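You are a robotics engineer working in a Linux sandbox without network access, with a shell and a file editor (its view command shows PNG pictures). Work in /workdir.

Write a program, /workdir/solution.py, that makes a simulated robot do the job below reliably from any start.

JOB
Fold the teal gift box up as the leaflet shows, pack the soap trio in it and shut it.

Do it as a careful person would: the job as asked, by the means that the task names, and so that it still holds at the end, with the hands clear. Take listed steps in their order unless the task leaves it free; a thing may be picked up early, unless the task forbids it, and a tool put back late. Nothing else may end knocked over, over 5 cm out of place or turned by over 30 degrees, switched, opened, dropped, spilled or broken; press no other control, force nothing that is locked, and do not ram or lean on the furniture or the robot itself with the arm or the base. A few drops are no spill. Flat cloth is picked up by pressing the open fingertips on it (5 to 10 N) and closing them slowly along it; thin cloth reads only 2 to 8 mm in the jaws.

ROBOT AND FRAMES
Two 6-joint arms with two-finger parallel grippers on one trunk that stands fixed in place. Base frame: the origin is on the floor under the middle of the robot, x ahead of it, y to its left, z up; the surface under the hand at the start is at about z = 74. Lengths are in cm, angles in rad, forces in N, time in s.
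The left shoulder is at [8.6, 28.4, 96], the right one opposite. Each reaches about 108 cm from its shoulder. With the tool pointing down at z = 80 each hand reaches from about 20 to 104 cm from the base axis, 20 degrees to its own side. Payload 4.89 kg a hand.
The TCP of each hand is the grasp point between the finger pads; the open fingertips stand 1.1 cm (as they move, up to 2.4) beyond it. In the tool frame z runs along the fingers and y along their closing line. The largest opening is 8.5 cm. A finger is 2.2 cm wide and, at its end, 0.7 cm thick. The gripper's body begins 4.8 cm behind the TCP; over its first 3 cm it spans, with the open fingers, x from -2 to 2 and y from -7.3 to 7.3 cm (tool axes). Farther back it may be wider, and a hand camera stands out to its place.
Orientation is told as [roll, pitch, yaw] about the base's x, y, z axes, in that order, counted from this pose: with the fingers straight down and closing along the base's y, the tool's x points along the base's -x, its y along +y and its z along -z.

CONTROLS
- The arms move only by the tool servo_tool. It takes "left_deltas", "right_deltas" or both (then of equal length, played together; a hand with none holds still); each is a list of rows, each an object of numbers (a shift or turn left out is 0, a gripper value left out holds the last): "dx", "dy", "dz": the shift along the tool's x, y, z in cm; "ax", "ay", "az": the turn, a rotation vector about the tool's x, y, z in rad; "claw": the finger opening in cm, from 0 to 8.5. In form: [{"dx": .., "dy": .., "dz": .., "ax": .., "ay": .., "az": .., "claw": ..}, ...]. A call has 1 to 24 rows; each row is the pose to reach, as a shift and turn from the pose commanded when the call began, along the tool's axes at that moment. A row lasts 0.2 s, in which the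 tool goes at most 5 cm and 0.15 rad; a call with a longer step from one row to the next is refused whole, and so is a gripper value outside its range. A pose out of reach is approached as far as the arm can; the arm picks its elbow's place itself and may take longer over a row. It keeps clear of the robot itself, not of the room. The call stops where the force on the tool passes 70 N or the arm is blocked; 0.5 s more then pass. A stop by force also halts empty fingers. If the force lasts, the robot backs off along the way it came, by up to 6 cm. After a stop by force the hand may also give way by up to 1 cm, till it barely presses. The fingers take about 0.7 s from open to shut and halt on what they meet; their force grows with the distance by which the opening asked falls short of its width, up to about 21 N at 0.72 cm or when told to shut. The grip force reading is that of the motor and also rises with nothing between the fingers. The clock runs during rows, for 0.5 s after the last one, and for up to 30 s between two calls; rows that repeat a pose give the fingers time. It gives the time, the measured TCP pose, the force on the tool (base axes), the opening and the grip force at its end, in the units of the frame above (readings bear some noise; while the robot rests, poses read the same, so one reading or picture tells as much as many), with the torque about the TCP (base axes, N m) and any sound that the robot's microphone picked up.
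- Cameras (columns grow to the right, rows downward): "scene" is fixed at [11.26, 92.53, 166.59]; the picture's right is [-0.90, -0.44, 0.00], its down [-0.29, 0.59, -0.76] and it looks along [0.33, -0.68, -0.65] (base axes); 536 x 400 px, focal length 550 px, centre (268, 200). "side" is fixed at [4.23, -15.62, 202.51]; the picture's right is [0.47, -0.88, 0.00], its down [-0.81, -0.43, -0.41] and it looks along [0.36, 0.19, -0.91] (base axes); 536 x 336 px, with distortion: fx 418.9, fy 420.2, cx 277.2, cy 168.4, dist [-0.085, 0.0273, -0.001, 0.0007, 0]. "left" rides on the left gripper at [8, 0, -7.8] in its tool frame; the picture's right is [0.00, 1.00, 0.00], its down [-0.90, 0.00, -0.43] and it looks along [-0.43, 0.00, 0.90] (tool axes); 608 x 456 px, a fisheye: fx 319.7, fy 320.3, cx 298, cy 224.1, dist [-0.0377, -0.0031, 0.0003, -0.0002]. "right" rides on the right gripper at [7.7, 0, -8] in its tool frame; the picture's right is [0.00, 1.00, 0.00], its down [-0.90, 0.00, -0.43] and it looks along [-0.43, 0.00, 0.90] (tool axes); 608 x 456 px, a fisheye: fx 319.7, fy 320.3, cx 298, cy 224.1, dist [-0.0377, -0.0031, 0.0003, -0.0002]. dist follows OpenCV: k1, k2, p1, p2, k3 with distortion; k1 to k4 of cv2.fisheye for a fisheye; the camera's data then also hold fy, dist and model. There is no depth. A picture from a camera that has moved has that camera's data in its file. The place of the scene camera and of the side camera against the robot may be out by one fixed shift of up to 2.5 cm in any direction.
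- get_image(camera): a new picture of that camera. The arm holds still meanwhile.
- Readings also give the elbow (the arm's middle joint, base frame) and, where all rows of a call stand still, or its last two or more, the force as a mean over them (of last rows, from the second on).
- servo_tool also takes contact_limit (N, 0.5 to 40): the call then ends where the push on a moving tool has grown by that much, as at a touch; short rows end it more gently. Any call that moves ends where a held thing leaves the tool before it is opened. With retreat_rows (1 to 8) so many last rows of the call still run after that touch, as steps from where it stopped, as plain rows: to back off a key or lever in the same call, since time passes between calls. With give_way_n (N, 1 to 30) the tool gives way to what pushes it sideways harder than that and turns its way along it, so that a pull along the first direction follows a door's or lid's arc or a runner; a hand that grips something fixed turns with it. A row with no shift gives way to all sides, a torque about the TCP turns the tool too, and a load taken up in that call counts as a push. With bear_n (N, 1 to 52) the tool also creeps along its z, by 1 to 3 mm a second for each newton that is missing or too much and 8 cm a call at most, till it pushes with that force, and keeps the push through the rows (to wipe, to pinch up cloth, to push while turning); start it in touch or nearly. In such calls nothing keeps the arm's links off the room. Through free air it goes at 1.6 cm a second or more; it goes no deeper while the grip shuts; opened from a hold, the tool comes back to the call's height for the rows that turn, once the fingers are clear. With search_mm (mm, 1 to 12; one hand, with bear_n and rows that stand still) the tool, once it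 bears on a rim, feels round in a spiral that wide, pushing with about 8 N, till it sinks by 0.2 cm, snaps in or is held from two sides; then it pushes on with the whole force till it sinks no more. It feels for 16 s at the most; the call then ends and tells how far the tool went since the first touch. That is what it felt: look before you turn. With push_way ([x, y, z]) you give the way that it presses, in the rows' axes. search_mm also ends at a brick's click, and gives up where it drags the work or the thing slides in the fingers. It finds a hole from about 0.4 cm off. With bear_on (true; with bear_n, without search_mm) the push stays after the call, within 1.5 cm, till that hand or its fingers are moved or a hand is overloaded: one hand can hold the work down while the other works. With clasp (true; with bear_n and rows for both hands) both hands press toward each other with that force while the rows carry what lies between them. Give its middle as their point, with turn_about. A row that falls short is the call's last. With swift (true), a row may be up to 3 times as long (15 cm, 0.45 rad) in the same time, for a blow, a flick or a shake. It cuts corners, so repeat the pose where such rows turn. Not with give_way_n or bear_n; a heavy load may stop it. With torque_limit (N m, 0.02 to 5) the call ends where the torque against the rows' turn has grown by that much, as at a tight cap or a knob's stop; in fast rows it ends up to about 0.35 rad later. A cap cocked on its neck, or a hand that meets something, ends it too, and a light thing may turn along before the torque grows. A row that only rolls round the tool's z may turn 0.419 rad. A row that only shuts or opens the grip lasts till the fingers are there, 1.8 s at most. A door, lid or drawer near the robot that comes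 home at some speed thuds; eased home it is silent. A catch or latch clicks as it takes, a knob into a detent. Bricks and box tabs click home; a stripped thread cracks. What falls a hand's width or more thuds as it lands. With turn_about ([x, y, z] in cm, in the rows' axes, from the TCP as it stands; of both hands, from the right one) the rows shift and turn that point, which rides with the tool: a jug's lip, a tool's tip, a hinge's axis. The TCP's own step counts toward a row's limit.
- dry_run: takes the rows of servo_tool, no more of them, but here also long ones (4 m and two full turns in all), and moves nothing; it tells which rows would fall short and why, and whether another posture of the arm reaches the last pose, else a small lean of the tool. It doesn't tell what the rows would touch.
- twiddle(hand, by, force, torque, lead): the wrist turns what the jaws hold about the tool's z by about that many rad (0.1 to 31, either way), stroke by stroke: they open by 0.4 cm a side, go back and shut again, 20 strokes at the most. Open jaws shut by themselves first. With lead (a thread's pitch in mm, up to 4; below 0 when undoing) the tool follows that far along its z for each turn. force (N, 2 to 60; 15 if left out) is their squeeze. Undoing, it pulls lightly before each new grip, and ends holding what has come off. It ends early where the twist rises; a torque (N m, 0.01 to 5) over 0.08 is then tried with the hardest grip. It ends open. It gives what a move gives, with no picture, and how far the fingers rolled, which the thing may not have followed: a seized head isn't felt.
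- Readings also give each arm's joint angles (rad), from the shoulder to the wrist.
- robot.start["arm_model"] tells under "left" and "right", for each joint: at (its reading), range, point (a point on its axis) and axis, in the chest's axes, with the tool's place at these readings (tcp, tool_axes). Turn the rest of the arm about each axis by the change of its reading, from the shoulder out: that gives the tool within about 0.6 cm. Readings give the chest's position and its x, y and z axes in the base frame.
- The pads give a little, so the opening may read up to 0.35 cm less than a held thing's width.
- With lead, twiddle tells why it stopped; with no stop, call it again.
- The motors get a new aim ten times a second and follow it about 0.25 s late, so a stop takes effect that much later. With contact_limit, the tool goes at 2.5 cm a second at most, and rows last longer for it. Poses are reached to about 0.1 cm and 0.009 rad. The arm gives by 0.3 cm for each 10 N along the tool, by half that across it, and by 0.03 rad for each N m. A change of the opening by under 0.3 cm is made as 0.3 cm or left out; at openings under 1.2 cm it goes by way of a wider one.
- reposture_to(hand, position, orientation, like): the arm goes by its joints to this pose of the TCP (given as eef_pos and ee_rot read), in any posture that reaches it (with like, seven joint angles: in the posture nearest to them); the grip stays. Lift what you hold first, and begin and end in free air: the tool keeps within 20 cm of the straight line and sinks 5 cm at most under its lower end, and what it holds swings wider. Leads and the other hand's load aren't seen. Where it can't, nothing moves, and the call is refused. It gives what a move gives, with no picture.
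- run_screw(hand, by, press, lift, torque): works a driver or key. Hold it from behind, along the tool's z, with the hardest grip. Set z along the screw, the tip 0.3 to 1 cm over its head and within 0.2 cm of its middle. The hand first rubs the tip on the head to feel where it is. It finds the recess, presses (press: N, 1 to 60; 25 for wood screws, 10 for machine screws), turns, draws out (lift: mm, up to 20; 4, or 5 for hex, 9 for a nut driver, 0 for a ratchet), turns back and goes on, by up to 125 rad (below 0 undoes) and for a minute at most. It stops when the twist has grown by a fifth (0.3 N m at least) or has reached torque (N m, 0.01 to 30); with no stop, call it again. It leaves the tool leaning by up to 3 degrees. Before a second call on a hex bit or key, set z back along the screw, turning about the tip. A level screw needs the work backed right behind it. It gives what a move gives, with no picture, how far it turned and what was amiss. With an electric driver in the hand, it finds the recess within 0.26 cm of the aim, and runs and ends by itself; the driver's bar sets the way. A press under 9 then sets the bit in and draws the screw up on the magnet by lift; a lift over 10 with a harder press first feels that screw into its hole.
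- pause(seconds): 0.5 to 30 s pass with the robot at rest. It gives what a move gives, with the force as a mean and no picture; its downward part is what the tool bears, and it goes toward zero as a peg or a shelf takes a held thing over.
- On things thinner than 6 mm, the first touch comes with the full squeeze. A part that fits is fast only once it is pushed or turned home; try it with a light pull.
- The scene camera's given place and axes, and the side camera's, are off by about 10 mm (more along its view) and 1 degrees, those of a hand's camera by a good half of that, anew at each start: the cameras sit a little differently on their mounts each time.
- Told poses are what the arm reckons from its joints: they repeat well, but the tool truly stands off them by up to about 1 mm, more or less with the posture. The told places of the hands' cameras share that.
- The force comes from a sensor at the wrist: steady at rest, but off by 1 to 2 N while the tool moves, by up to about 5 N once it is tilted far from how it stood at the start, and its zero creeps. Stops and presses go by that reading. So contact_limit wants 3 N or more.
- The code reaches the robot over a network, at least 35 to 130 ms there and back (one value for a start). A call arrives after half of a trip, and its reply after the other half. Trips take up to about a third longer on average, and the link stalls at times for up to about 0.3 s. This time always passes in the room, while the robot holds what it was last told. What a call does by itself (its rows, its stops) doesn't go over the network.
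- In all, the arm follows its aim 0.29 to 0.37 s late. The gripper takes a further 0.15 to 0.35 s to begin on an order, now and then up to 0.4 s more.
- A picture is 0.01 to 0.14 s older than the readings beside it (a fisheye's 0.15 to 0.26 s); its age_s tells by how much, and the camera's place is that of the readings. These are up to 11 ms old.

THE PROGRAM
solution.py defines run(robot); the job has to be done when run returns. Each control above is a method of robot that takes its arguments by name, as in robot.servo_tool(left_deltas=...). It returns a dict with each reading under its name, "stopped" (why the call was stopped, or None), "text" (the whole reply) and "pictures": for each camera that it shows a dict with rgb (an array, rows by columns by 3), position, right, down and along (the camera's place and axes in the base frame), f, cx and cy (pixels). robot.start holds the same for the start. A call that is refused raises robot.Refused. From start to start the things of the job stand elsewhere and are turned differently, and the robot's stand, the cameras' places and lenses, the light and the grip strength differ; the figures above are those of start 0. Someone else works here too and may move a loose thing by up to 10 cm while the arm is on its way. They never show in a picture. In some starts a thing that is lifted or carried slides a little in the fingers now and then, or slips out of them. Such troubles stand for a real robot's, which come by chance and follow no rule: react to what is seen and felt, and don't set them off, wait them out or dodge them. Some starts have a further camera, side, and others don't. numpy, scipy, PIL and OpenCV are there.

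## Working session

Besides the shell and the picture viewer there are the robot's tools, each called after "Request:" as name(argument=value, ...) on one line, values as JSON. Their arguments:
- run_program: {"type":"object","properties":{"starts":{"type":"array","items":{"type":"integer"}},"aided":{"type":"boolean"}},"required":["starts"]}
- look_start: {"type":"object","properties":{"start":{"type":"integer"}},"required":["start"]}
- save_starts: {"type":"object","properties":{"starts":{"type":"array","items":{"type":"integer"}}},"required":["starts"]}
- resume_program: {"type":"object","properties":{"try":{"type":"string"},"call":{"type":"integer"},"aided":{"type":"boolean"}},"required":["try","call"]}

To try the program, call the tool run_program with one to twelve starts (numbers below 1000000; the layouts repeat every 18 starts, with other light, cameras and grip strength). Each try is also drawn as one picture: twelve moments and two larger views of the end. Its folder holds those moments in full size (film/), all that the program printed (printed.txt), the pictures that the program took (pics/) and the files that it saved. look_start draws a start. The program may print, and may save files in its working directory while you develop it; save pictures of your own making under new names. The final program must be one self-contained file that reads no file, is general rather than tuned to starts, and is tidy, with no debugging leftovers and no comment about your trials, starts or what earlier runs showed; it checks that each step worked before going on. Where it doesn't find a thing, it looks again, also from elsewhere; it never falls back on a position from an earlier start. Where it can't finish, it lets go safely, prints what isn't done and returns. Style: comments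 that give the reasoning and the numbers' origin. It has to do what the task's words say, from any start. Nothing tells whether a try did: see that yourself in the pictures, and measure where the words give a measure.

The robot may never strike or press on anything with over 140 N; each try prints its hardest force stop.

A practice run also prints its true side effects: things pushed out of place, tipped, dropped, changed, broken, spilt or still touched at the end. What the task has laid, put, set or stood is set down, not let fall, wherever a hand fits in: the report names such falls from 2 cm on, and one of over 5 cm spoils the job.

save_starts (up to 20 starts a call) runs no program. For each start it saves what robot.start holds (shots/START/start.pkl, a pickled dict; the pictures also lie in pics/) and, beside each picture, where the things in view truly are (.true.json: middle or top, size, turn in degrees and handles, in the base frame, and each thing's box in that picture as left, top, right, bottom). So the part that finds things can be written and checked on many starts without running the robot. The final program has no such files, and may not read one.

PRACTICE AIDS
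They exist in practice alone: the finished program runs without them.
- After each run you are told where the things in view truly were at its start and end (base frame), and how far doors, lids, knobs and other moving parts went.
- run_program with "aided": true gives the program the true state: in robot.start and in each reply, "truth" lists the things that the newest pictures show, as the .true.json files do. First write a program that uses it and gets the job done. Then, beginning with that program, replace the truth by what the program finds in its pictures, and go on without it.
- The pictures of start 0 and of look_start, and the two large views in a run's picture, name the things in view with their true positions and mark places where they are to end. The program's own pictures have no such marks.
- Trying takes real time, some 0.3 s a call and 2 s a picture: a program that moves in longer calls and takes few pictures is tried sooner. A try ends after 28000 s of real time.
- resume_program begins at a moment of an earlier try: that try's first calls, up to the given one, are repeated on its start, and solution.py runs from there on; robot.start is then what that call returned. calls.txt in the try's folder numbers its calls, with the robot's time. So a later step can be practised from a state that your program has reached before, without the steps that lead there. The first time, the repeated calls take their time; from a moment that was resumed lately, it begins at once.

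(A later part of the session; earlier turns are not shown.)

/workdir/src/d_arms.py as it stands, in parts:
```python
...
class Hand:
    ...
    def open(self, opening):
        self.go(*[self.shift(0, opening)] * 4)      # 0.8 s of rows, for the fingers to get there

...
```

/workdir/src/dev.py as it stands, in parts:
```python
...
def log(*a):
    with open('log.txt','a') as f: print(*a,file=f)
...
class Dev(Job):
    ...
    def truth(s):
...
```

```bash
cd /workdir && cat > lg.sh <<'E'
#!/bin/bash
# lg.sh RUN [FROM-step [TO-step]] : summary, or all lines of steps
if [ -z "$2" ]; then grep -E "====|SEEN|TRUTH|span|!!!!|heard" runs/$1/log.txt | sed -E 's/ tilt 0//; s/ stale \[\]//; s/  +/ /g' | cut -c1-190
else awk -v a="==== $2" -v n="${3:-1}" '$0==a{c++} /^====/{on=($0==a && c==n)} on' runs/$1/log.txt | sed -E 's/  +/ /g; s/stopped in //' | cut -c1-150; fi
E
chmod +x lg.sh; ./lg.sh 060_start1; ./lg.sh 060_start1 "pack soap"; ./lg.sh 060_start1 "pack soap" 2; ./lg.sh 060_start1 "slide box"
```

```text
==== find box
span [23. 72.5] mounts {'left': array([-0.3 , -0.09, -0. , 0.36, -0.12, 0.1 ]), 'right': array([ 0.3 , 1.28, -0.5 , -0.69, 0.07, -0.05])}
[10] t=9 SEEN (39.55 22.00 -88.4) agree 0.98 soap [ 49.61 -9.2 -144.82 0.86]
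 TRUTH (39.28 22.14 -88.2) soap ([49.3, -8.7, 75.4], -147.0)
==== set soap aside
[27] t=36 SEEN (39.55 21.95 -88.4) agree 0.98 soap [ 43.45 -30.16 181.78 0.84]
 TRUTH (39.28 22.14 -88.2) soap ([43.1, -29.5, 75.4], -180.0)
==== slide box
[38] t=57 SEEN (40.49 1.08 -88.0) agree 0.97 soap [ 43.28 -29.98 179.96 0.95]
 TRUTH (40.24 1.22 -87.9) soap ([43.1, -29.5, 75.4], -180.0)
==== calibrate
[58] t=76 SEEN (40.29 1.15 -88.1) agree 0.97 soap [ 43.07 -29.88 -0.15 0.95]
 TRUTH (40.23 1.23 -87.8) soap ([43.1, -29.5, 75.4], -180.0)
span [22.5 72.5] mounts {'left': array([-0.17, -0.24, -0. , 0.46, -0.2 , 0.07]), 'right': array([ 0.35, 0.91, -0.35, -0.84, 0.1 , -0.07])}
==== front wall
[83] t=132 SEEN (40.67 1.19 -87.5) front=88 Lfe=-11 Rfe=-12 agree 0.95 soap [ 43.02 -29.93 179.83 0.95]
 TRUTH (40.68 1.29 -87.5) front=86 Lfe=-12 Rfe=-12 soap ([43.1, -29.5, 75.4], -180.0)
==== raise tuck flap
[107] t=177 SEEN (40.69 1.19 -87.6) front=88 tuck=63 Lfe=-12 Rfe=-12 agree 0.95 soap [ 43.06 -29.93 -180.27 0.96]
 TRUTH (40.68 1.31 -87.6) front=86 Lfe=-12 Rfe=-12 soap ([43.1, -29.5, 75.4], -180.0) stale ['tuck']
==== back wall
[145] t=263 SEEN (40.36 1.17 -87.7) front=87 back=87 tuck=2 Lfe=-13 Lbe=-16 Rfe=-13 Rbe=-16 agree 0.91 soap [ 43.03 -30. 179.81 0.95]
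 TRUTH (40.30 1.27 -87.6) front=86 tuck=3 Lfe=-12 Lbe=-15 Rfe=-12 Rbe=-15 soap ([43.1, -29.5, 75.4], -180.0) stale ['back', 'front', 'lid']
==== right ears
[167] t=316 SEEN (40.38 1.18 -87.6) front=83 back=80 tuck=2 Lfe=-15 Lbe=-17 Rfe=87 Rbe=90 agree 0.89 soap [ 43.03 -29.85 -0.12 0.96]
 TRUTH (40.37 1.30 -87.8) front=86 back=87 tuck=3 Lfe=-12 Lbe=-15 Rfe=87 Rbe=90 soap ([43.1, -29.5, 75.4], -180.0) stale ['back', 'front', 'lid']
==== left ears
[189] t=367 SEEN (40.39 1.16 -87.7) front=84 back=81 tuck=2 Lfe=88 Lbe=92 Rfe=87 Rbe=90 agree 0.89 soap [ 42.97 -29.66 0.03 0.96]
 TRUTH (40.40 1.27 -87.6) front=82 back=79 tuck=3 Lfe=88 Lbe=90 Rfe=87 Rbe=90 soap ([43.1, -29.5, 75.4], -180.0) stale ['back', 'front', 'lid']
==== square walls
[211] t=422 SEEN (39.41 1.08 -90.8) front=88 back=90 tuck=3 Lfe=89 Lbe=92 Rfe=87 Rbe=91 agree 0.89 soap [ 43.09 -29.85 -0.28 0.96]
 TRUTH (39.37 1.17 -90.9) front=82 back=80 tuck=3 Lfe=88 Lbe=90 Rfe=87 Rbe=90 soap ([43.1, -29.5, 75.4], -180.0) stale ['back', 'front', 'lid']
==== right side wall
 [247] close_side_wall:875 r p=[ 8.97 -1.22 4.13] F=[-1.5 -0.8 1.7] w=3.0 ['heard: click, click'] 
[259] t=515 SEEN (39.43 1.05 -90.8) front=90 back=90 tuck=3 Lfe=89 Lbe=92 Rfe=90 Rbe=90 Ro=90 Rt=93 Ri=87 agree 0.89 soap [ 43.04 -29.91 179.68 0.96]
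 TRUTH (39.40 1.17 -90.6) front=87 back=89 tuck=3 Lfe=88 Lbe=90 Rfe=90 Rbe=90 Ro=89 Rt=89 Ri=90 soap ([43.1, -29.5, 75.4], -180.0) stale ['back', 'front', 'lid']
==== left side wall
 [294] close_side_wall:875 l p=[ 9.06 -1.22 4.17] F=[-1.9 -0.8 -0.8] w=3.04 ['heard: click, click'] 
[306] t=609 SEEN (39.49 1.20 -90.6) front=90 back=90 tuck=3 Lfe=90 Lbe=90 Lo=90 Lt=93 Li=87 Rfe=90 Rbe=90 Ro=90 Rt=93 Ri=87 agree 0.83 soap [ 43.04 -29.93 179.66 0.95]
 TRUTH (39.50 1.33 -90.6) front=88 back=89 tuck=3 Lfe=90 Lbe=90 Lo=90 Lt=94 Li=87 Rfe=90 Rbe=90 Ro=90 Rt=95 Ri=86 soap ([43.1, -29.5, 75.4], -180.0) stale ['lid']
==== open lid
[323] t=639 SEEN (39.63 0.95 -90.4) front=90 back=90 lid=-22 tuck=-3 Lfe=90 Lbe=90 Lo=90 Lt=93 Li=87 Rfe=90 Rbe=90 Ro=90 Rt=93 Ri=87 agree 0.80 soap [ 43.04 -29.89 -0.18 0.96]
 TRUTH (39.50 1.10 -90.6) front=89 back=89 tuck=-5 Lfe=90 Lbe=90 Lo=90 Lt=94 Li=86 Rfe=90 Rbe=90 Ro=90 Rt=95 Ri=86 soap ([43.1, -29.5, 75.4], -180.0) stale ['lid']
==== pack soap
[345] t=673 SEEN (40.15 17.46 -93.7) front=90 back=90 lid=-20 tuck=-4 Lfe=90 Lbe=90 Lo=90 Lt=93 Li=87 Rfe=90 Rbe=90 Ro=90 Rt=93 Ri=87 agree 0.91 soap [ 39.21 -0.1 100.24 0.95]
 TRUTH (40.06 17.47 -93.4) front=89 back=90 lid=-19 tuck=-5 Lfe=90 Lbe=90 Lo=90 Lt=94 Li=86 Rfe=90 Rbe=90 Ro=90 Rt=95 Ri=86 soap ([38.9, 1.0, 75.4], -79.0)
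==== pack soap
!!!! Setback('the right arm fell short of its pose')
 log('!!!!',repr(sys.exc_info()[1])[:150]); super().let_go()
==== pack soap
 [324] grip_soap:1156 r p=[ 0.08 -0.03 14.91] F=[ 0.4 -0.6 0.3] w=8.48 
 [327] grip_soap:1163 r p=[0.02 0.02 7. ] F=[-0.3 0.1 0.9] w=8.48 
 [328] grip_soap:1164 r p=[0.01 0.01 3. ] F=[ 0.6 0.2 -0.5] w=8.48 
 [329] grip_soap:1166 r p=[-0.01 0.03 3. ] F=[-0.1 0.7 -0.5] w=5.4 
 [330] grip_soap:1169 r p=[-0.04 -0.04 4.16] F=[ 0. 0.1 -3.1] w=5.4 
 [331] pack_soap:1199 r p=[19.97 -0.45 4.24] F=[ 0.3 -0.2 -0.2] w=5.52 
 [332] pack_soap:1201 r p=[17.97 -0.49 9.72] F=[ 0.5 -0.2 -2.9] w=5.48 
[334] confirm (39.64 0.92 -90.2) fro truth (39.52 1.08 -90.6) fro
 [335] pack_soap:1204 r p=[-0.01 -0.48 9.65] F=[ 0.6 -1. -2.2] w=5.48 
 [336] set_soap_down:1181 r p=[-0.02 -0.43 8.67] F=[ 0.2 -0.2 -2.8] w=5.45 row 4 (right hand): the force on the tool changed by as much as was asked; 
 [337] set_soap_down:1182 r p=[-0.02 -0.42 8.22] F=[ 0. -0.7 -2.9] w=5.45 row 7 (right hand): the force on the tool changed by as much as was asked; t
 [338] set_soap_down:1183 r p=[-0.04 -0.44 8.14] F=[ 0.2 -0.7 -0.7] w=6.36 
 [339] set_soap_down:1185 r p=[ 0. -0.51 19.15] F=[ 0.1 -0.5 -0.9] w=6.36 
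 [340] pack_soap:1207 r p=[12. -3.04 20.01] F=[-0. 0.1 0.1] w=6.36 
 [341] pictures:1000 l p=[21.98 -2.96 23.03] F=[0.6 0.1 0. ] w=0.0 r p=[21.95 -3. 23.03] F=[ 0.2 0.8 -0.3] w=0.0 
[345] t=673 SEEN (40.15 17.46 -93.7) front=90 back=90 lid=-20 tuck=-4 Lfe=90 Lbe=90 Lo=90 Lt=93 Li=87 Rfe=90 Rbe=90 Ro=90 Rt=93 Ri=87 agree 0.91 soap 
 TRUTH (40.06 17.47 -93.4) front=89 back=90 lid=-19 tuck=-5 Lfe=90 Lbe=90 Lo=90 Lt=94 Li=86 Rfe=90 Rbe=90 Ro=90 Rt=95 Ri=86 tilt 0 soap ([38.9, 1.0, 7
==== pack soap
 [346] grip_soap:1156 r p=[-0.08 -0.08 15.01] F=[-0. -0.7 0.7] w=8.53 
 [349] grip_soap:1163 r p=[-0. -0. 7.06] F=[ 0. -0.4 0.2] w=8.53 
 [350] grip_soap:1164 r p=[0.01 0.02 3.03] F=[-0.9 0.2 0.4] w=8.53 
 [351] grip_soap:1166 r p=[0.01 0.01 3.04] F=[ 0.3 -0.1 0.1] w=5.4 
 [352] grip_soap:1169 r p=[-0.01 -0.03 4.19] F=[-0.4 0.2 -2.7] w=5.4 
 [353] pack_soap:1199 r p=[20.06 -0.52 4.18] F=[-0.6 0.2 -2.8] w=5.4 
 [354] pack_soap:1201 r p=[18.07 -0.52 9.69] F=[-0.2 0.5 -3.1] w=5.4 
[356] confirm (40.13 17.45 -93.6) fr truth (40.06 17.48 -93.5) fr
 [357] pack_soap:1204 r p=[ 3.05 -0.51 9.67] F=[-0. 0.1 -2.3] w=5.4 
!!!! Setback('the right arm fell short of its pose')
 [358] set_soap_down:1181 r p=[ 3.05 -0.51 8.62] F=[-0.2 0.3 -2.4] w=5.4 row 4 (right hand): the force on the tool changed by as much as was asked; th
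 [359] set_soap_down:1182 r p=[ 3.04 -0.5 8.64] F=[-0.4 0.4 -2.6] w=5.4 
 [360] set_soap_down:1182 r p=[ 3.04 -0.5 8.64] F=[-0.2 0.4 -2.4] w=5.4 
line 1459, in attempt
 super().attempt(name,*a)
 ~~~~~~~~~~~~~~~^^^^^^^^^
 File "solution.py", line 1365, in attempt
 self.let_go()
 ~~~~~~~~~~~^^
 File "solution.py", line 1456, in let_go
 log('!!!!',repr(sys.exc_info()[1])[:150]); super().let_go()
 ~~~~~~~~~~~~~~^^
 File "solution.py", line 1350, in let_go
 self.set_soap_down(6.3)
 ~~~~~~~~~~~~~~~~~~^^^^^
 File "solution.py", line 1182, in set_soap_down
 hand.go(((*p[:2], 2.6), R), step=0.15, contact_limit=4)
 ~~~~~~~^^^^^^^^^^^^^^^^^^^^^^^^^^^^^^^^^^^^^^^^^^^^^^^^
 File "solution.py", line 513, in go
 return self.rig.move({self: ways}, **options)
 ~~~~~~~~~~~~~^^^^^^^^^^^^^^^^^^^^^^^^^
 File "solution.py", line 586, in move
 raise Setback(f'the {hand.name} arm fell short of its pose')
<run_path>.Setback: the right arm fell short of its pose

==== slide box
 [28] slide:1114 l p=[11.96 -0.36 12.64] F=[ 0.4 -0.1 -0.5] w=0.0 r p=[12.02 0.31 12.62] F=[-0.8 0. 0.7] w=0.0 
 [29] slide:1115 l p=[12.04 -0.3 3.23] F=[-0.9 0.5 0.6] w=0.0 r p=[11.97 0.38 3.31] F=[0.5 0.1 0.4] w=0.0 
 [30] slide:1119 l p=[11.97 -0.33 2.68] F=[ 0.6 -1.4 6.9] w=0.0 r p=[11.94 0.36 2.69] F=[ 1.6 -1.6 8.7] w=0.0 
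 [31] slide:1122 l p=[-7.62 0.3 2.69] F=[ 2.5 -1.7 6.4] w=0.0 r p=[31.57 0.37 2.67] F=[-4.6 -0.7 7.4] w=0.0 
 [32] slide:1122 l p=[-12.58 0.58 2.66] F=[ 3.7 -1.1 6.4] w=0.0 r p=[36.55 0.46 2.67] F=[-4.3 -0.7 8.2] w=0.0 
 [33] slide:1123 l p=[-12.6 0.48 12.47] F=[ 0.2 -0.9 -0.9] w=0.0 r p=[36.73 0.45 12.38] F=[ 0.2 -0.2 -0.4] w=0.0 
 [34] pictures:1000 l p=[21.97 -2.99 22.99] F=[0.7 1.2 0.6] w=0.0 r p=[21.91 -3.09 22.99] F=[ 0.3 0.1 -0.6] w=0.0 
[38] t=57 SEEN (40.49 1.08 -88.0) agree 0.97 soap [ 43.28 -29.98 179.96 0.95]
 TRUTH (40.24 1.22 -87.9) tilt 0 soap ([43.1, -29.5, 75.4], -180.0) stale []
```

```bash
cd /workdir && cat mont.py | head -30; ls runs/060_start1/pics/*.png | tail -9; sed -n '330,340p' runs/060_start1/calls.txt | cut -c1-200
```

```text
import cv2, numpy as np, sys
def mont(files,out,cols,scale=1.0):
    ims=[cv2.imread(f) if isinstance(f,str) else f for f in files]
    ims=[cv2.resize(i,None,fx=scale,fy=scale,interpolation=cv2.INTER_AREA if scale<1 else cv2.INTER_CUBIC) for i in ims]
    h=max(i.shape[0] for i in ims); w=max(i.shape[1] for i in ims)
    rows=(len(ims)+cols-1)//cols
    M=np.zeros((rows*h,cols*w,3),np.uint8)
    for k,i in enumerate(ims):
        r,c=divmod(k,cols); M[r*h:r*h+i.shape[0],c*w:c*w+i.shape[1]]=i
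    cv2.imwrite(out,M)
if __name__=='__main__':
    mont(sys.argv[4:],sys.argv[1],int(sys.argv[2]),float(sys.argv[3]))
runs/060_start1/pics/358_right.png
runs/060_start1/pics/368_left.png
runs/060_start1/pics/370_right.png
runs/060_start1/pics/373_right.png
runs/060_start1/pics/381_left.png
runs/060_start1/pics/391_left.png
runs/060_start1/pics/393_right.png
runs/060_start1/pics/396_right.png
runs/060_start1/pics/404_left.png
330 649.7 s servo_tool
331 654.5 s servo_tool
332 655.7 s servo_tool
333 656.8 s pause
334 656.9 s get_image
335 659.7 s servo_tool
336 661.2 s servo_tool
337 663.2 s servo_tool
338 664.7 s servo_tool
339 666.1 s servo_tool
340 667.7 s servo_tool
```

```bash
cd /workdir && P=runs/060_start1/pics; python3 mont.py v/a.png 2 0.8 $P/373_right.png $P/381_left.png $P/391_left.png $P/393_right.png
```

```text
(no output)
```

View /workdir/v/a.png

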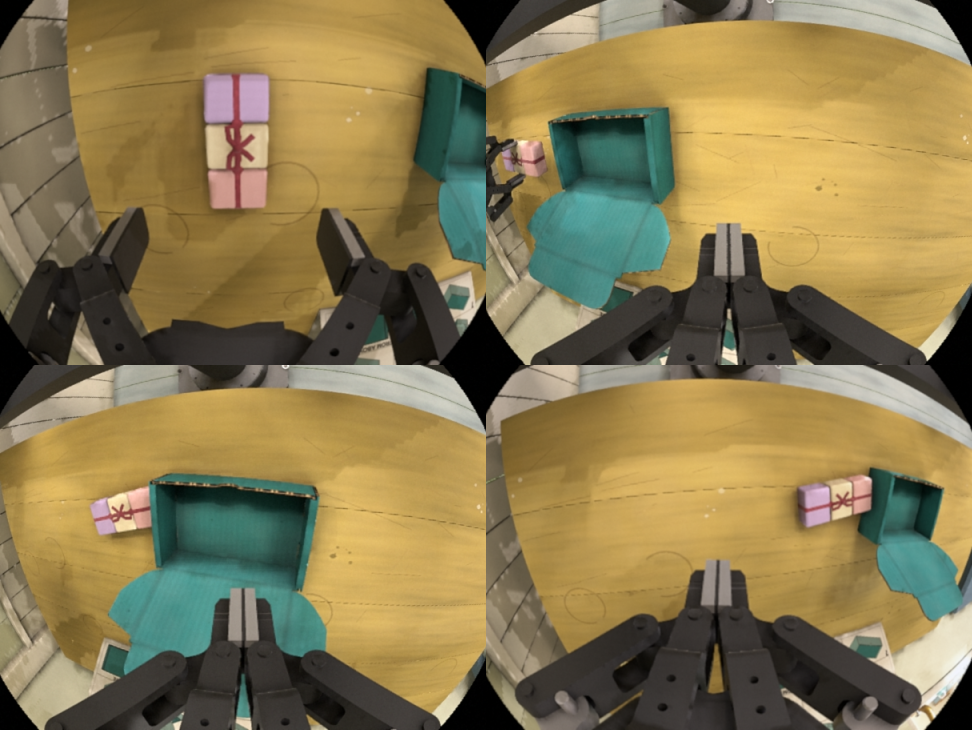

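```bash
cd /workdir && head -c 600 runs/060_start1/truth.jsonl; echo; wc -l runs/060_start1/truth.jsonl; python3 - <<'E'
import json,cv2
L=[json.loads(l) for l in open('runs/060_start1/truth.jsonl')]
for l in L[-14:]:
    th=l['things'] if isinstance(l,dict) and 'things' in l else l.get('truth',l)
    print({k:v for k,v in l.items() if k not in('things','truth')},[ {k:t[k] for k in t if k in('centre','yaw','tilt')} for t in th if 'soap' in t['name']])
im=cv2.imread('runs/060_start1/pics/381_left.png'); cv2.imwrite('v/a.png',cv2.resize(im[130:290,0:200],None,fx=4,fy=4,interpolation=cv2.INTER_CUBIC))
E
```

```text
head: cannot open 'runs/060_start1/truth.jsonl' for reading: No such file or directory
wc: runs/060_start1/truth.jsonl: No such file or directory
Traceback (most recent call last):
  File "<stdin>", line 2, in <module>
FileNotFoundError: [Errno 2] No such file or directory: 'runs/060_start1/truth.jsonl'
```

```bash
cd /workdir && ./lg.sh 060_start6 | head -24; ./lg.sh 060_start6 "right side wall"; ./lg.sh 060_start6 "tuck flap"
```

```text
==== find box
span [ 57.5 108. ] mounts {'left': array([-0.07, -0.15, 0.85, 0.03, -0.36, -0.13]), 'right': array([ 0.04, 0.15, -0.62, -0.08, 0.18, 0.09])}
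[10] t=10 SEEN (77.26 11.59 -69.3) agree 0.98 soap [ 80.75 -21.26 139.03 0.97]
 TRUTH (77.28 11.38 -69.1) soap ([81.0, -21.4, 75.4], -41.0)
==== set soap aside
[27] t=37 SEEN (77.21 11.57 -69.3) agree 0.97 soap None
 TRUTH (77.28 11.38 -69.1) soap ([73.4, -39.6, 75.4], 0.0)
==== find soap
==== slide box
[43] t=63 SEEN (73.12 -8.61 -75.1) agree 0.95 soap [ 73.19 -39.63 179.22 0.97]
 TRUTH (73.10 -8.80 -75.0) soap ([73.4, -39.6, 75.4], 0.0)
==== slide box
[53] t=79 SEEN (70.89 -10.06 -85.3) agree 0.98 soap [ 73.24 -39.65 179.56 0.96]
 TRUTH (70.90 -10.20 -85.1) soap ([73.4, -39.6, 75.4], 0.0)
==== slide box
[63] t=93 SEEN (70.46 -10.02 -87.7) agree 0.97 soap [ 73.26 -39.66 179.41 0.97]
 TRUTH (70.48 -10.21 -87.5) soap ([73.4, -39.6, 75.4], 0.0)
==== calibrate
[83] t=112 SEEN (70.40 -10.20 -87.7) agree 0.98 soap [ 73.17 -39.75 -1.06 0.96]
 TRUTH (70.48 -10.21 -87.5) soap ([73.4, -39.6, 75.4], 0.0)
span [ 57.5 108. ] mounts {'left': array([-0.24, -0.28, 0.89, -0.01, -0.39, -0.12]), 'right': array([-0.19, 0.25, -0.41, 0.17, 0.3 , 0.06])}
==== front wall
[121] t=188 SEEN (70.76 -10.25 -86.1) front=90 Lfe=-22 Rfe=-19 agree 0.95 soap [ 73.18 -39.77 -0.59 0.96]
 TRUTH (70.83 -10.28 -86.0) front=89 Lfe=-20 Rfe=-20 soap ([73.4, -39.6, 75.4], 0.0)
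==== right side wall
 [269] pin:610 l p=[ 3.02 -0.92 9.87] F=[1.3 0.6 0.5] w=0.0 
 [270] pin:611 l p=[ 3.15 -0.74 3.46] F=[-0.8 0.2 -0.1] w=0.0 
 [271] pin:615 l p=[ 3.02 -0.79 2.95] F=[ 0.4 -0.1 -0.2] w=0.0 
 [272] pin:616 l p=[ 3.04 -0.79 2.78] F=[ 4.3 -7.3 30.1] w=0.0 
[274] confirm (64.92 -10.11 -92.7) f truth (64.98 -10.12 -92.5) f
 [275] crease_side_flap:831 r p=[24.06 -0.09 14.02] F=[ 0.1 -0.4 0.8] w=0.0 
 [276] scoop:663 r p=[22.31 -0.31 8.4 ] F=[0.4 0.2 0.2] w=0.0 
 [277] scoop:665 r p=[22.3 -0.25 2.86] F=[-0.3 -0. -0.2] w=0.0 
 [278] scoop:669 r p=[22.38 -0.28 2.38] F=[-0. 0.8 1.4] w=0.0 row 8 (right hand): the force on the tool changed by as much as was asked; the 
 [279] scoop:673 r p=[21.6 -0.35 2.37] F=[ 1.3 -0.2 1.7] w=0.0 
 [280] scoop:680 r p=[21.46 -0.32 2.37] F=[ 5.1 -0.2 1.4] w=0.0 
 [281] scoop:680 r p=[21.44 -0.32 2.37] F=[11.5 -1.8 2.1] w=0.0 
 [282] scoop:680 r p=[21.43 -0.31 2.38] F=[14.2 -1.2 2. ] w=0.0 
 [283] scoop:683 r p=[19.44 -0.31 6.2 ] F=[4.3 0.5 1.6] w=0.0 
 [284] crease_side_flap:848 r p=[ 8.49 -1.55 10.46] F=[ 0.3 -0.6 2.2] w=0.0 
 [285] crease_side_flap:850 r p=[13.71 -1.22 14.15] F=[ 0.2 0.1 -0.1] w=7.07 
 [286] crease_side_flap:854 r p=[14.46 -1.18 2.75] F=[2. 1.3 3.8] w=2.24 
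 [287] crease_side_flap:856 r p=[14.06 -1.17 2.68] F=[ 5.6 -0.3 7.7] w=2.11 
 [288] crease_side_flap:856 r p=[13.69 -1.19 2.81] F=[6.9 1. 4.8] w=2.37 
 [289] crease_side_flap:856 r p=[13.31 -1.14 2.87] F=[10.3 -0. 6. ] w=2.32 
 [290] crease_side_flap:856 r p=[13.91 -1.17 3.21] F=[17.6 -4.2 15.1] w=0.32 
 [291] crease_side_flap:856 r p=[13.87 -1.16 3.22] F=[17.5 -4.1 14.1] w=0.32 
 [293] crease_side_flap:860 r p=[13.29 -1.17 5.58] F=[2.4 3.8 1. ] w=0.29 
 [294] crease_side_flap:861 r p=[13.16 -1.24 5.52] F=[ 0.8 -0.1 0.4] w=4.0 
 [295] crease_side_flap:862 r p=[14. -1.17 12.87] F=[-0.1 -0.4 -0.5] w=4.0 
 [296] close_side_wall:868 r p=[21.18 -1.26 6.11] F=[-1.3 0. -0.9] w=4.99 
 [297] close_side_wall:871 r p=[ 8.73 -1.13 6.88] F=[2.7 0.7 0.7] w=5.04 
 [298] close_side_wall:872 r p=[ 7.83 -1.12 6.5 ] F=[2.2 0. 0.5] w=4.67 
 [299] close_side_wall:872 r p=[ 7.27 -1.15 5.8 ] F=[ 1.7 -0.9 2.2] w=4.4 
 [300] close_side_wall:872 r p=[ 7.7 -1.15 4.23] F=[-0.3 0.1 1.8] w=3.71 
 [301] close_side_wall:872 r p=[ 8.06 -1.17 3.93] F=[-0.5 0.9 2.2] w=2.75 
 [302] close_side_wall:872 r p=[ 8.42 -1.17 3.93] F=[-4.4 -0.6 1.4] w=1.79 
 [303] close_side_wall:872 r p=[ 8.85 -1.17 4.01] F=[-3.6 -1.3 3.3] w=0.91 
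 [304] close_side_wall:875 r p=[ 8.82 -1.17 4. ] F=[1.2 0.1 1.1] w=3.01 
 [305] close_side_wall:876 r p=[ 8.97 -1.21 9.89] F=[ 1.3 -0. 1.2] w=3.01 
 [306] close_side_wall:878 r p=[ 8.84 -1.12 9.87] F=[-0. 0.7 -0.2] w=0.0 
 [307] close_side_wall:879 r p=[ 8.82 -1.2 8.2 ] F=[-0.2 -0.6 0.7] w=0.0 
 [308] close_side_wall:880 r p=[ 8.78 -1.19 8. ] F=[-0.6 -3.1 17.3] w=0.0 ['heard: click, click'] 
 [309] close_side_wall:881 r p=[ 8.77 -1.2 11.38] F=[ 0. -0.8 0.3] w=0.0 
 [310] side_wall:1283 r p=[21.94 -3.04 23.06] F=[-0.3 0.1 -0.4] w=0.0 
 [311] unpin:625 l p=[ 3.01 -0.77 10.25] F=[ 0.6 -0.3 -0.3] w=0.0 
 [312] pictures:1000 l p=[21.99 -2.92 23.06] F=[-0.1 -1.1 0.3] w=0.0 r p=[22.06 -3.04 22.93] F=[-0.1 0.6 0.4] w=0.0 
[316] t=607 SEEN (64.96 -10.09 -92.6) front=90 back=91 lid=-2 tuck=2 Lfe=92 Lbe=88 Rfe=90 Rbe=90 Ro=90 Rt=93 Ri=87 agree 0.89 soap [ 73.11 -39.55 -0.5
 TRUTH (65.00 -10.07 -92.4) front=89 back=90 tuck=2 Lfe=90 Lbe=87 Rfe=90 Rbe=90 Ro=90 Rt=82 Ri=97 tilt 0 soap ([73.4, -39.6, 75.4], 0.0) stale ['back'
==== tuck flap
 [404] hold_wall:640 l p=[ 9.06 -3.16 11.44] F=[-0.2 -1.1 -0.4] w=3.01 
 [405] hold_wall:641 l p=[ 8.93 -3.2 5.65] F=[0.5 0.4 0.2] w=3.01 
 [406] hold_wall:644 l p=[ 9.04 -3.21 5.72] F=[0.5 0.3 0.6] w=0.96 
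 [407] hold_wall:645 l p=[ 8.99 -3.21 5.71] F=[ 2.4 -4.7 19.3] w=0.96 
[409] confirm (65.41 -9.96 -92.9) fr truth (65.36 -9.98 -92.3) fr
 [410] bend_tuck:916 r p=[ 2.85 12.9 24.53] F=[-0. 0.1 -1.2] w=7.07 
!!!! Setback('the right arm fell short of its pose')
 [411] let_go:1355 l p=[ 9.04 -3.43 5.29] F=[-0.3 0. -0.3] w=2.96 
 [412] let_go:1357 l p=[ 9.04 -3.43 23.61] F=[-0.1 0.1 -0.4] w=2.96 
 [413] pictures:1000 l p=[21.95 -3.02 22.91] F=[-0.9 -0.1 0.6] w=0.0 r p=[22.04 -2.94 22.92] F=[ 0.1 -0.5 0.6] w=0.0 
[417] t=794 SEEN (65.36 -10.03 -92.3) front=90 back=90 lid=-21 tuck=-5 Lfe=90 Lbe=90 Lo=90 Lt=93 Li=87 Rfe=90 Rbe=90 Ro=90 Rt=93 Ri=87 agree 0.77 soap
 TRUTH (65.40 -10.00 -92.5) front=89 back=89 lid=-19 tuck=-5 Lfe=90 Lbe=90 Lo=90 Lt=80 Li=100 Rfe=90 Rbe=90 Ro=90 Rt=81 Ri=98 tilt 0 soap ([65.0, -9.8
```

```bash
cd /workdir && for r in 060_start1 060_start11 060_start7 060_start6; do for s in right left; do echo "## $r $s"; ./lg.sh $r "$s side wall" | grep -E "confirm|scoop:680|scoop:683|flap:85[46]|flap:860" | awk '/scoop:680/{l=$0;next} {if(l)print l; l=""; print}' | cut -c1-90; done; done | sed 's/crease_side_flap//' | grep -v "^$" | head -90
```

```text
## 060_start1 right
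[217] confirm (39.43 1.07 -90.9) fro truth (39.38 1.16 -90.6) fro
 [225] scoop:680 r p=[21.41 -0.25 2.39] F=[14.5 -1.4 4.1] w=0.0 
 [226] scoop:683 r p=[19.6 -0.25 6.42] F=[10.4 -1.1 8.2] w=0.0 
 [229] :854 r p=[14.4 -1.15 2.65] F=[2.1 0.4 3.8] w=2.24 
 [230] :856 r p=[14.07 -1.16 2.59] F=[10.1 -0.4 4.8] w=2.44 
 [231] :856 r p=[13.78 -1.17 2.69] F=[12. 1.4 5.2] w=2.44 
 [232] :856 r p=[13.36 -1.16 2.7 ] F=[13.7 0.5 6.2] w=2.48 
 [233] :856 r p=[13.69 -1.18 3.06] F=[13.9 -0.7 14.6] w=0.32 
 [234] :856 r p=[13.57 -1.18 3.01] F=[11.6 -1. 13.4] w=0.28 
 [236] :860 r p=[13.16 -1.16 5.46] F=[-0. 2.1 -0.4] w=0.28 
## 060_start1 left
[265] confirm (39.42 1.07 -90.8) fro truth (39.42 1.15 -90.6) fro
 [272] scoop:680 l p=[21.55 -0.24 2.4 ] F=[15.8 -1.1 4.6] w=0.0 
 [273] scoop:683 l p=[19.76 -0.21 6.34] F=[ 8.1 -0.2 6.2] w=0.0 
 [276] :854 l p=[14.46 -1.18 2.71] F=[ 1.9 -0.4 3.7] w=2.2 
 [277] :856 l p=[14.19 -1.16 2.59] F=[ 9.7 -0.2 4. ] w=2.36 
 [278] :856 l p=[13.87 -1.17 2.74] F=[13.4 -2.3 4.5] w=2.48 
 [279] :856 l p=[13.46 -1.17 2.71] F=[14.4 -1.4 3.2] w=2.44 
 [280] :856 l p=[13.7 -1.14 3.02] F=[12.9 -0.5 10.3] w=0.28 
 [281] :856 l p=[13.68 -1.14 3.01] F=[11. -2.6 9.8] w=0.28 
 [283] :860 l p=[13.24 -1.14 5.49] F=[ 0.5 -0. -1.1] w=0.28 
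## 060_start11 right
[235] confirm (34.55 -0.44 -91.1) fr truth (34.42 -0.40 -91.2) fr
 [242] scoop:680 r p=[21.45 -0.31 2.39] F=[14.1 -1.3 4.8] w=0.0 
 [243] scoop:683 r p=[19.65 -0.28 6.23] F=[ 7.5 -1. 4.3] w=0.0 
 [246] :854 r p=[14.37 -1.25 2.7 ] F=[ 2. -0.5 3.7] w=2.26 
 [247] :856 r p=[14.2 -1.29 2.73] F=[16.9 -0.2 7.5] w=1.44 
 [248] :856 r p=[13.62 -1.26 2.75] F=[ 9.1 -0.7 4.6] w=2.18 
 [249] :856 r p=[13.13 -1.27 2.87] F=[ 5.8 -1.5 10.3] w=2.11 row 4 (right 
 [250] :856 r p=[13.13 -1.26 2.91] F=[ 4.6 -1.4 1.5] w=2.18 
 [251] :856 r p=[13.75 -1.25 3.2 ] F=[16.3 -1.2 10.7] w=0.3 
 [252] :856 r p=[13.74 -1.25 3.21] F=[15.6 -1.6 10.4] w=0.3 
 [254] :860 r p=[13.2 -1.23 5.72] F=[-2.3 -1.2 -2.1] w=0.3 
## 060_start11 left
[283] confirm (34.63 -0.38 -91.1) fr truth (34.46 -0.40 -91.0) fr
 [290] scoop:680 l p=[21.48 -0.24 2.4 ] F=[15.7 -1.5 4.1] w=0.0 
 [291] scoop:683 l p=[19.77 -0.22 6.35] F=[11.7 0.2 8.5] w=0.0 
 [294] :854 l p=[14.41 -1.17 2.65] F=[ 2.5 -0.4 4.2] w=2.18 
 [295] :856 l p=[14.16 -1.18 2.62] F=[11.8 0.8 4.4] w=2.33 
 [296] :856 l p=[13.86 -1.17 2.67] F=[14. -1.4 4.8] w=2.33 
 [297] :856 l p=[13.4 -1.21 2.75] F=[12.5 -0.5 5.5] w=2.33 
 [298] :856 l p=[13.61 -1.2 2.97] F=[11.8 0.1 11.2] w=0.3 
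 [299] :856 l p=[13.61 -1.2 2.97] F=[10.8 0.4 8.4] w=0.3 
 [301] :860 l p=[13.15 -1.22 5.49] F=[-0.6 1.1 -0.9] w=0.3 
## 060_start7 right
[302] confirm (33.47 -0.24 -89.2) fr truth (33.44 -0.20 -89.1) fr
 [310] scoop:680 r p=[21.39 -0.31 2.4 ] F=[16. -1.4 5.5] w=0.0 
 [311] scoop:683 r p=[19.6 -0.28 6.39] F=[11.4 -2.8 9.7] w=0.0 
 [314] :854 r p=[14.44 -1.23 2.67] F=[ 2.1 -0.1 4.1] w=2.26 
 [315] :856 r p=[14.02 -1.21 2.61] F=[ 5.2 -0.2 4.3] w=2.41 
 [316] :856 r p=[13.7 -1.2 2.81] F=[ 7.8 -1.6 6.2] w=2.15 
 [317] :856 r p=[13.3 -1.22 2.96] F=[1.9 0.2 1.9] w=2.18 row 4 (right hand
 [318] :856 r p=[13.22 -1.21 2.92] F=[ 9. -2.6 11.3] w=2.37 
 [319] :856 r p=[13.85 -1.2 3.22] F=[20.4 -2.1 19.8] w=0.3 
 [320] :856 r p=[13.85 -1.2 3.22] F=[20.4 -2.8 20.3] w=0.3 
 [322] :860 r p=[13.24 -1.15 5.55] F=[ 2.1 1.4 -0.4] w=0.3 
## 060_start7 left
## 060_start6 right
[274] confirm (64.92 -10.11 -92.7) f truth (64.98 -10.12 -92.5) f
 [282] scoop:680 r p=[21.43 -0.31 2.38] F=[14.2 -1.2 2. ] w=0.0 
 [283] scoop:683 r p=[19.44 -0.31 6.2 ] F=[4.3 0.5 1.6] w=0.0 
 [286] :854 r p=[14.46 -1.18 2.75] F=[2. 1.3 3.8] w=2.24 
 [287] :856 r p=[14.06 -1.17 2.68] F=[ 5.6 -0.3 7.7] w=2.11 
 [288] :856 r p=[13.69 -1.19 2.81] F=[6.9 1. 4.8] w=2.37 
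 [289] :856 r p=[13.31 -1.14 2.87] F=[10.3 -0. 6. ] w=2.32 
 [290] :856 r p=[13.91 -1.17 3.21] F=[17.6 -4.2 15.1] w=0.32 
 [291] :856 r p=[13.87 -1.16 3.22] F=[17.5 -4.1 14.1] w=0.32 
 [293] :860 r p=[13.29 -1.17 5.58] F=[2.4 3.8 1. ] w=0.29 
## 060_start6 left
[322] confirm (64.99 -10.07 -92.9) f truth (65.05 -10.07 -92.7) f
 [330] scoop:680 l p=[21.52 -0.29 2.4 ] F=[15.7 -1. 2.9] w=0.0 
 [331] scoop:683 l p=[19.67 -0.27 6.33] F=[ 8.2 -0.9 6.2] w=0.0 
 [334] :854 l p=[14.5 -1.19 2.69] F=[2. 0.5 3.6] w=2.24 
 [335] :856 l p=[14.17 -1.19 2.6 ] F=[ 8.4 -0.5 5.8] w=2.32 
 [336] :856 l p=[13.82 -1.19 2.78] F=[ 9.6 -1.6 5.3] w=2.4 
 [337] :856 l p=[13.41 -1.18 2.7 ] F=[11.9 -2.4 4.4] w=2.43 
 [338] :856 l p=[13.9 -1.09 3.07] F=[17.3 -1.8 10. ] w=0.32 
 [339] :856 l p=[13.88 -1.09 3.07] F=[16.6 -2.3 9.6] w=0.32 
 [341] :860 l p=[13.31 -1.11 5.48] F=[3.9 1.5 0.8] w=0.32 
```

```bash
cd /workdir && ./lg.sh 060_start7 | head -36 | sed -E 's/soap.*//'; ./lg.sh 060_start7 "right side wall" | tail -22;  ./lg.sh 060_start7 "right side wall" 2 | tail -4
```

```text
==== find box
span [18. 66.] mounts {'left': array([-0.01, 0.1 , -0.04, 0.68, -0.35, -0.21]), 'right': array([ 0.04, -0.2 , 0.91, 0.39, -0.04, 0.01])}
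[10] t=9 SEEN (42.86 21.37 -15.1) agree 0.96 
 TRUTH (42.78 21.08 -14.9) 
==== set 
[27] t=34 SEEN (42.75 21.39 -15.1) agree 0.95 
 TRUTH (42.78 21.08 -14.9) 
==== find 
==== slide box
[43] t=62 SEEN (37.53 -0.24 -47.7) agree 0.91 
 TRUTH (37.50 -0.60 -47.7) 
==== slide box
[53] t=79 SEEN (35.22 -0.32 -75.0) agree 0.96 
 TRUTH (35.14 -0.60 -74.7) 
==== slide box
[63] t=94 SEEN (33.66 -0.03 -83.2) agree 0.97 
 TRUTH (33.60 -0.33 -83.2) 
==== slide box
[73] t=108 SEEN (33.37 0.17 -85.6) agree 0.97 
 TRUTH (33.30 -0.12 -85.6) 
==== slide box
[83] t=122 SEEN (33.62 0.03 -86.1) agree 0.97 
 TRUTH (33.53 -0.30 -86.0) 
==== slide box
[93] t=136 SEEN (33.77 0.00 -86.8) agree 0.97 
 TRUTH (33.66 -0.29 -86.7) 
==== slide box
[103] t=150 SEEN (33.86 -0.00 -87.1) agree 0.98 
 TRUTH (33.78 -0.30 -86.9) 
==== calibrate
[123] t=167 SEEN (33.82 -0.37 -87.0) agree 0.98 
 TRUTH (33.78 -0.30 -86.9) 
span [16. 66.5] mounts {'left': array([-0.44, -0.05, -0.11, 0.57, -0.26, -0.27]), 'right': array([-0.35, -0.19, 0.96, 0.42, 0.08, -0.07])}
==== slide box
!!!! Setback('stopped in row 2 (left hand): the force on the tool passed its limit at 70 N (the readings are from after the stop); the commanded pose is no
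[136] t=187 SEEN (34.17 -0.05 -87.0) agree 0.98 
 [330] close_side_wall:872 r p=[ 8.09 -1.3 4. ] F=[-1.5 0.4 1.5] w=2.81 
 [331] close_side_wall:872 r p=[ 8.5 -1.35 4.02] F=[-6. 0.6 0.9] w=1.81 
 [332] close_side_wall:872 r p=[ 8.9 -1.33 4.11] F=[-5.3 0.4 2.4] w=0.93 
 [333] close_side_wall:875 r p=[ 8.84 -1.36 4.13] F=[-2.5 -0.1 0.3] w=3.03 
 [334] close_side_wall:876 r p=[ 9.07 -1.34 10.02] F=[ 0.2 -0.1 0.2] w=3.0 
 [335] close_side_wall:878 r p=[ 8.73 -1.21 9.88] F=[-0.2 -0.2 -0.1] w=0.0 
 [336] close_side_wall:879 r p=[ 8.89 -1.17 8.17] F=[-0.3 0.7 1. ] w=0.0 
 [337] close_side_wall:880 r p=[ 8.68 -1.18 7.94] F=[-0.7 -4.3 18.1] w=0.0 
 [338] close_side_wall:881 r p=[ 8.85 -1.22 11.37] F=[ 0.1 0.2 -0.3] w=0.0 
 [339] close_side_wall:878 r p=[8.72 2.11 9.81] F=[-0.2 -0.8 0.1] w=0.0 
 [340] close_side_wall:879 r p=[8.84 1.95 8.2 ] F=[-0.2 0.8 1.4] w=0.0 
 [341] close_side_wall:880 r p=[8.7 1.96 8.03] F=[-1.5 -3.9 21.1] w=0.0 
 [342] close_side_wall:881 r p=[ 8.89 1.96 11.39] F=[-0.3 1.2 0. ] w=0.0 
 [343] close_side_wall:878 r p=[ 8.76 -3.08 9.86] F=[-0.1 0.4 0.6] w=0.0 
 [344] close_side_wall:879 r p=[ 8.81 -2.99 8.21] F=[ 0.5 -0.4 0.8] w=0.0 
 [345] close_side_wall:880 r p=[ 8.7 -2.93 8.02] F=[-0.8 -3.3 20.7] w=0.0 
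 [346] close_side_wall:881 r p=[ 8.84 -3.01 11.37] F=[ 0.2 -0.9 -0.3] w=0.0 
 [347] side_wall:1283 r p=[21.89 -2.99 23. ] F=[0.3 0.1 0.2] w=0.0 
 [348] unpin:625 l p=[ 3.06 -0.8 10.71] F=[ 0.6 -0.9 -1.2] w=0.0 
 [349] pictures:1000 l p=[21.99 -2.95 22.94] F=[ 0.2 0. -0.4] w=0.0 r p=[22.06 -2.82 22.98] F=[-0. -0.7 0. ] w=0.0 
[353] t=624 SEEN (33.50 -0.21 -88.9) front=87 back=87 lid=-2 Lfe=90 Lbe=90 Rfe=92 Rbe=56 Ro=48 Rt=93 Ri=87 agree 0.84 soap [ 37.7 -29.83 -0.25 0.97]
 TRUTH (33.50 -0.17 -88.8) front=85 back=91 Lfe=88 Lbe=89 Rfe=89 Rbe=87 Ro=49 Rt=44 Ri=61 tilt 0 soap ([37.7, -29.5, 75.4], 180.0) stale ['back', 'fro
 [384] unpin:625 l p=[ 2.99 -0.82 10.8 ] F=[ 0.6 -0.5 -0.5] w=0.0 
 [385] pictures:1000 l p=[21.99 -3.02 22.91] F=[ 0.6 -0.4 0.6] w=0.0 r p=[21.99 -2.95 23.01] F=[ 0.5 0.1 -0.1] w=0.0 
[389] t=678 SEEN (33.50 -0.21 -89.0) front=87 back=86 lid=-3 Lfe=91 Lbe=90 Rfe=90 Rbe=90 Ro=90 Rt=93 Ri=87 agree 0.88 soap [ 37.7 -29.79 179.35 0.96]
 TRUTH (33.50 -0.17 -88.8) front=86 back=85 Lfe=88 Lbe=89 Rfe=88 Rbe=87 Ro=49 Rt=44 Ri=63 tilt 0 soap ([37.7, -29.5, 75.4], 180.0) stale ['back', 'fro
```

```bash
cd /workdir && ./lg.sh 060_start7 "slide box" 8;  ./lg.sh 060_start7 "slide box" 7; ./lg.sh 060_start7 "set soap aside" | tail -4; ./lg.sh 060_start7 "front wall" | cut -c1-100| awk 'NR>5' | head -32
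```

```text
==== slide box
 [124] slide:1114 l p=[11.95 -0.66 12.61] F=[ 0.1 -0.6 -0.2] w=0.0 r p=[11.98 0.58 12.52] F=[ 0.8 -1. 0.7] w=0.0 
 [125] slide:1115 l p=[11.99 -0.61 3.26] F=[0.3 0.1 0. ] w=0.0 r p=[12.03 0.67 3.29] F=[-0.7 -0.4 -0.2] w=0.0 
 [126] slide:1119 l p=[11.97 -0.63 2.65] F=[ 1.3 -2.8 8.8] w=0.0 r p=[12. 0.68 2.68] F=[ 1.1 -1. 6.4] w=0.0 
 [127] slide:1122 l p=[12.31 0.66 2.68] F=[-0.5 -1.9 3.6] w=0.0 r p=[11.76 0.89 2.7 ] F=[-0.5 0. 0.9] w=0.0 row 2 (left hand): the force on the tool p
!!!! Setback('row 2 (left hand): the force on the tool passed its limit at 70 N (the readings are from after the stop); the commanded pose is no
 [128] let_go:1355 r p=[11.73 0.95 2.69] F=[ 0.3 0.2 -0.8] w=0.0 
 [129] let_go:1357 r p=[11.74 0.91 23.99] F=[ 0.2 0.6 -0.3] w=0.0 
 [130] let_go:1355 l p=[12.31 0.67 2.69] F=[-0.6 -0.1 0.1] w=0.0 
 [131] let_go:1357 l p=[12.34 0.71 24.01] F=[-0.3 -0.2 -0.8] w=0.0 
 [132] pictures:1000 l p=[22.04 -2.98 23. ] F=[-0.2 0.7 0.8] w=0.0 r p=[22.01 -2.95 23. ] F=[-0.6 -0.1 0.4] w=0.0 
[136] t=187 SEEN (34.17 -0.05 -87.0) agree 0.98 soap [ 37.66 -29.85 -0.48 0.96]
 TRUTH (34.13 -0.01 -87.2) tilt 0 soap ([37.7, -29.5, 75.4], 180.0) stale []
==== slide box
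 [94] slide:1114 l p=[11.93 -0.8 12.62] F=[ 1.4 -1.5 -0.3] w=0.0 r p=[11.95 0.62 12.63] F=[0.3 0.3 0.6] w=0.0 
 [95] slide:1115 l p=[11.97 -0.61 3.31] F=[-0.3 0.4 0.5] w=0.0 r p=[11.97 0.66 3.26] F=[0. 0.4 1.2] w=0.0 
 [96] slide:1119 l p=[12. -0.64 2.66] F=[ 0.4 -0.9 6.8] w=0.0 r p=[11.98 0.69 2.69] F=[-1.9 -2. 4.7] w=0.0 
 [97] slide:1122 l p=[11.95 0.73 2.66] F=[ 0.3 -4.9 9.7] w=0.0 r p=[11.99 0.7 2.68] F=[ 1.4 -1.9 7.3] w=0.0 
 [98] slide:1123 l p=[11.98 0.81 12.41] F=[-0.6 0.3 -0.2] w=0.0 r p=[11.93 0.77 12.42] F=[ 0.2 -0.8 -1.9] w=0.0 
 [99] pictures:1000 l p=[22. -2.95 23.07] F=[-0.9 0.3 0.8] w=0.0 r p=[22.06 -2.92 22.97] F=[-0.6 -0.2 -0.2] w=0.0 
[103] t=150 SEEN (33.86 -0.00 -87.1) agree 0.98 soap [ 37.69 -29.46 179.29 0.96]
 TRUTH (33.78 -0.30 -86.9) tilt 0 soap ([37.7, -29.5, 75.4], 180.0) stale []
 [22] set_soap_down:1185 r p=[29.55 2.93 13.9 ] F=[ 0. 0.4 -1.6] w=8.51 
 [23] pictures:1000 l p=[22.03 -2.99 23.03] F=[-0.3 1.8 1. ] w=0.0 r p=[22.01 -2.95 22.96] F=[0.4 0.1 0.6] w=0.0 
[27] t=34 SEEN (42.75 21.39 -15.1) agree 0.95 soap None
 TRUTH (42.78 21.08 -14.9) tilt 0 soap ([37.7, -29.5, 75.4], 180.0) stale []
[142] confirm (34.17 -0.08 -87.0) truth (34.14 -0.00 -87.2) 
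 [143] raise_front_wall:713 r p=[ 10.03 -12.98 10. ] F=[ 0. 0.7 -0.4] w=0.0 
 [144] scoop:663 r p=[ 2.7 -12.8 8.31] F=[ 0.6 -0.5 -0.1] w=0.0 
 [145] scoop:665 r p=[ 2.74 -12.85 2.89] F=[-0.2 -0.1 0.4] w=0.0 
 [146] scoop:669 r p=[ 2.76 -12.85 2.41] F=[-0.3 -0.1 0.3] w=0.0 row 8 (right hand): the force on th
 [147] scoop:673 r p=[ 2.65 -12.09 2.41] F=[ 0.7 -0.6 2.6] w=0.0 
 [148] scoop:680 r p=[ 2.66 -12.02 2.41] F=[-1.5 -7.9 3.2] w=0.0 
 [149] scoop:680 r p=[ 2.69 -11.97 2.42] F=[ -1.7 -17.7 6.9] w=0.0 
 [150] scoop:680 r p=[ 2.71 -11.94 2.41] F=[ -0.6 -20.3 7.3] w=0.0 
 [151] scoop:680 r p=[ 2.71 -11.94 2.41] F=[ -0.1 -20.6 6.7] w=0.0 
 [152] scoop:680 r p=[ 2.73 -11.74 2.42] F=[ 1.3 -18.3 7.1] w=0.0 
 [153] scoop:680 r p=[ 2.73 -11.73 2.42] F=[ 1.7 -19.5 6.4] w=0.0 
 [154] scoop:680 r p=[ 2.73 -11.71 2.42] F=[ -0.1 -23.2 7.1] w=0.0 
 [155] scoop:683 r p=[ 2.82 -9.97 6.33] F=[ 5.5 -18.1 12.4] w=0.0 
 [156] press_front_wall:704 r p=[ 3.07 -3.03 4.8 ] F=[ -0.4 -13.5 14. ] w=0.0 
 [158] press_front_wall:706 r p=[15.95 -9.92 14.04] F=[-0.4 -0.4 -0.3] w=0.0 
 [159] unpin:625 l p=[0.31 3.88 9.15] F=[ 0.4 0.3 -2. ] w=0.0 
 [160] pictures:1000 l p=[21.99 -3.06 22.92] F=[ 0.1 -0.5 -0.6] w=0.0 r p=[21.92 -2.89 22.98] F=[-0.
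[164] t=244 SEEN (34.27 -0.14 -85.9) front=90 Lfe=-24 Rfe=-23 agree 0.97 soap [ 37.65 -29.82 179.42 
 TRUTH (34.25 -0.10 -86.0) front=90 Lfe=-24 Rfe=-24 tilt 0 soap ([37.7, -29.5, 75.4], 180.0) stale [
```

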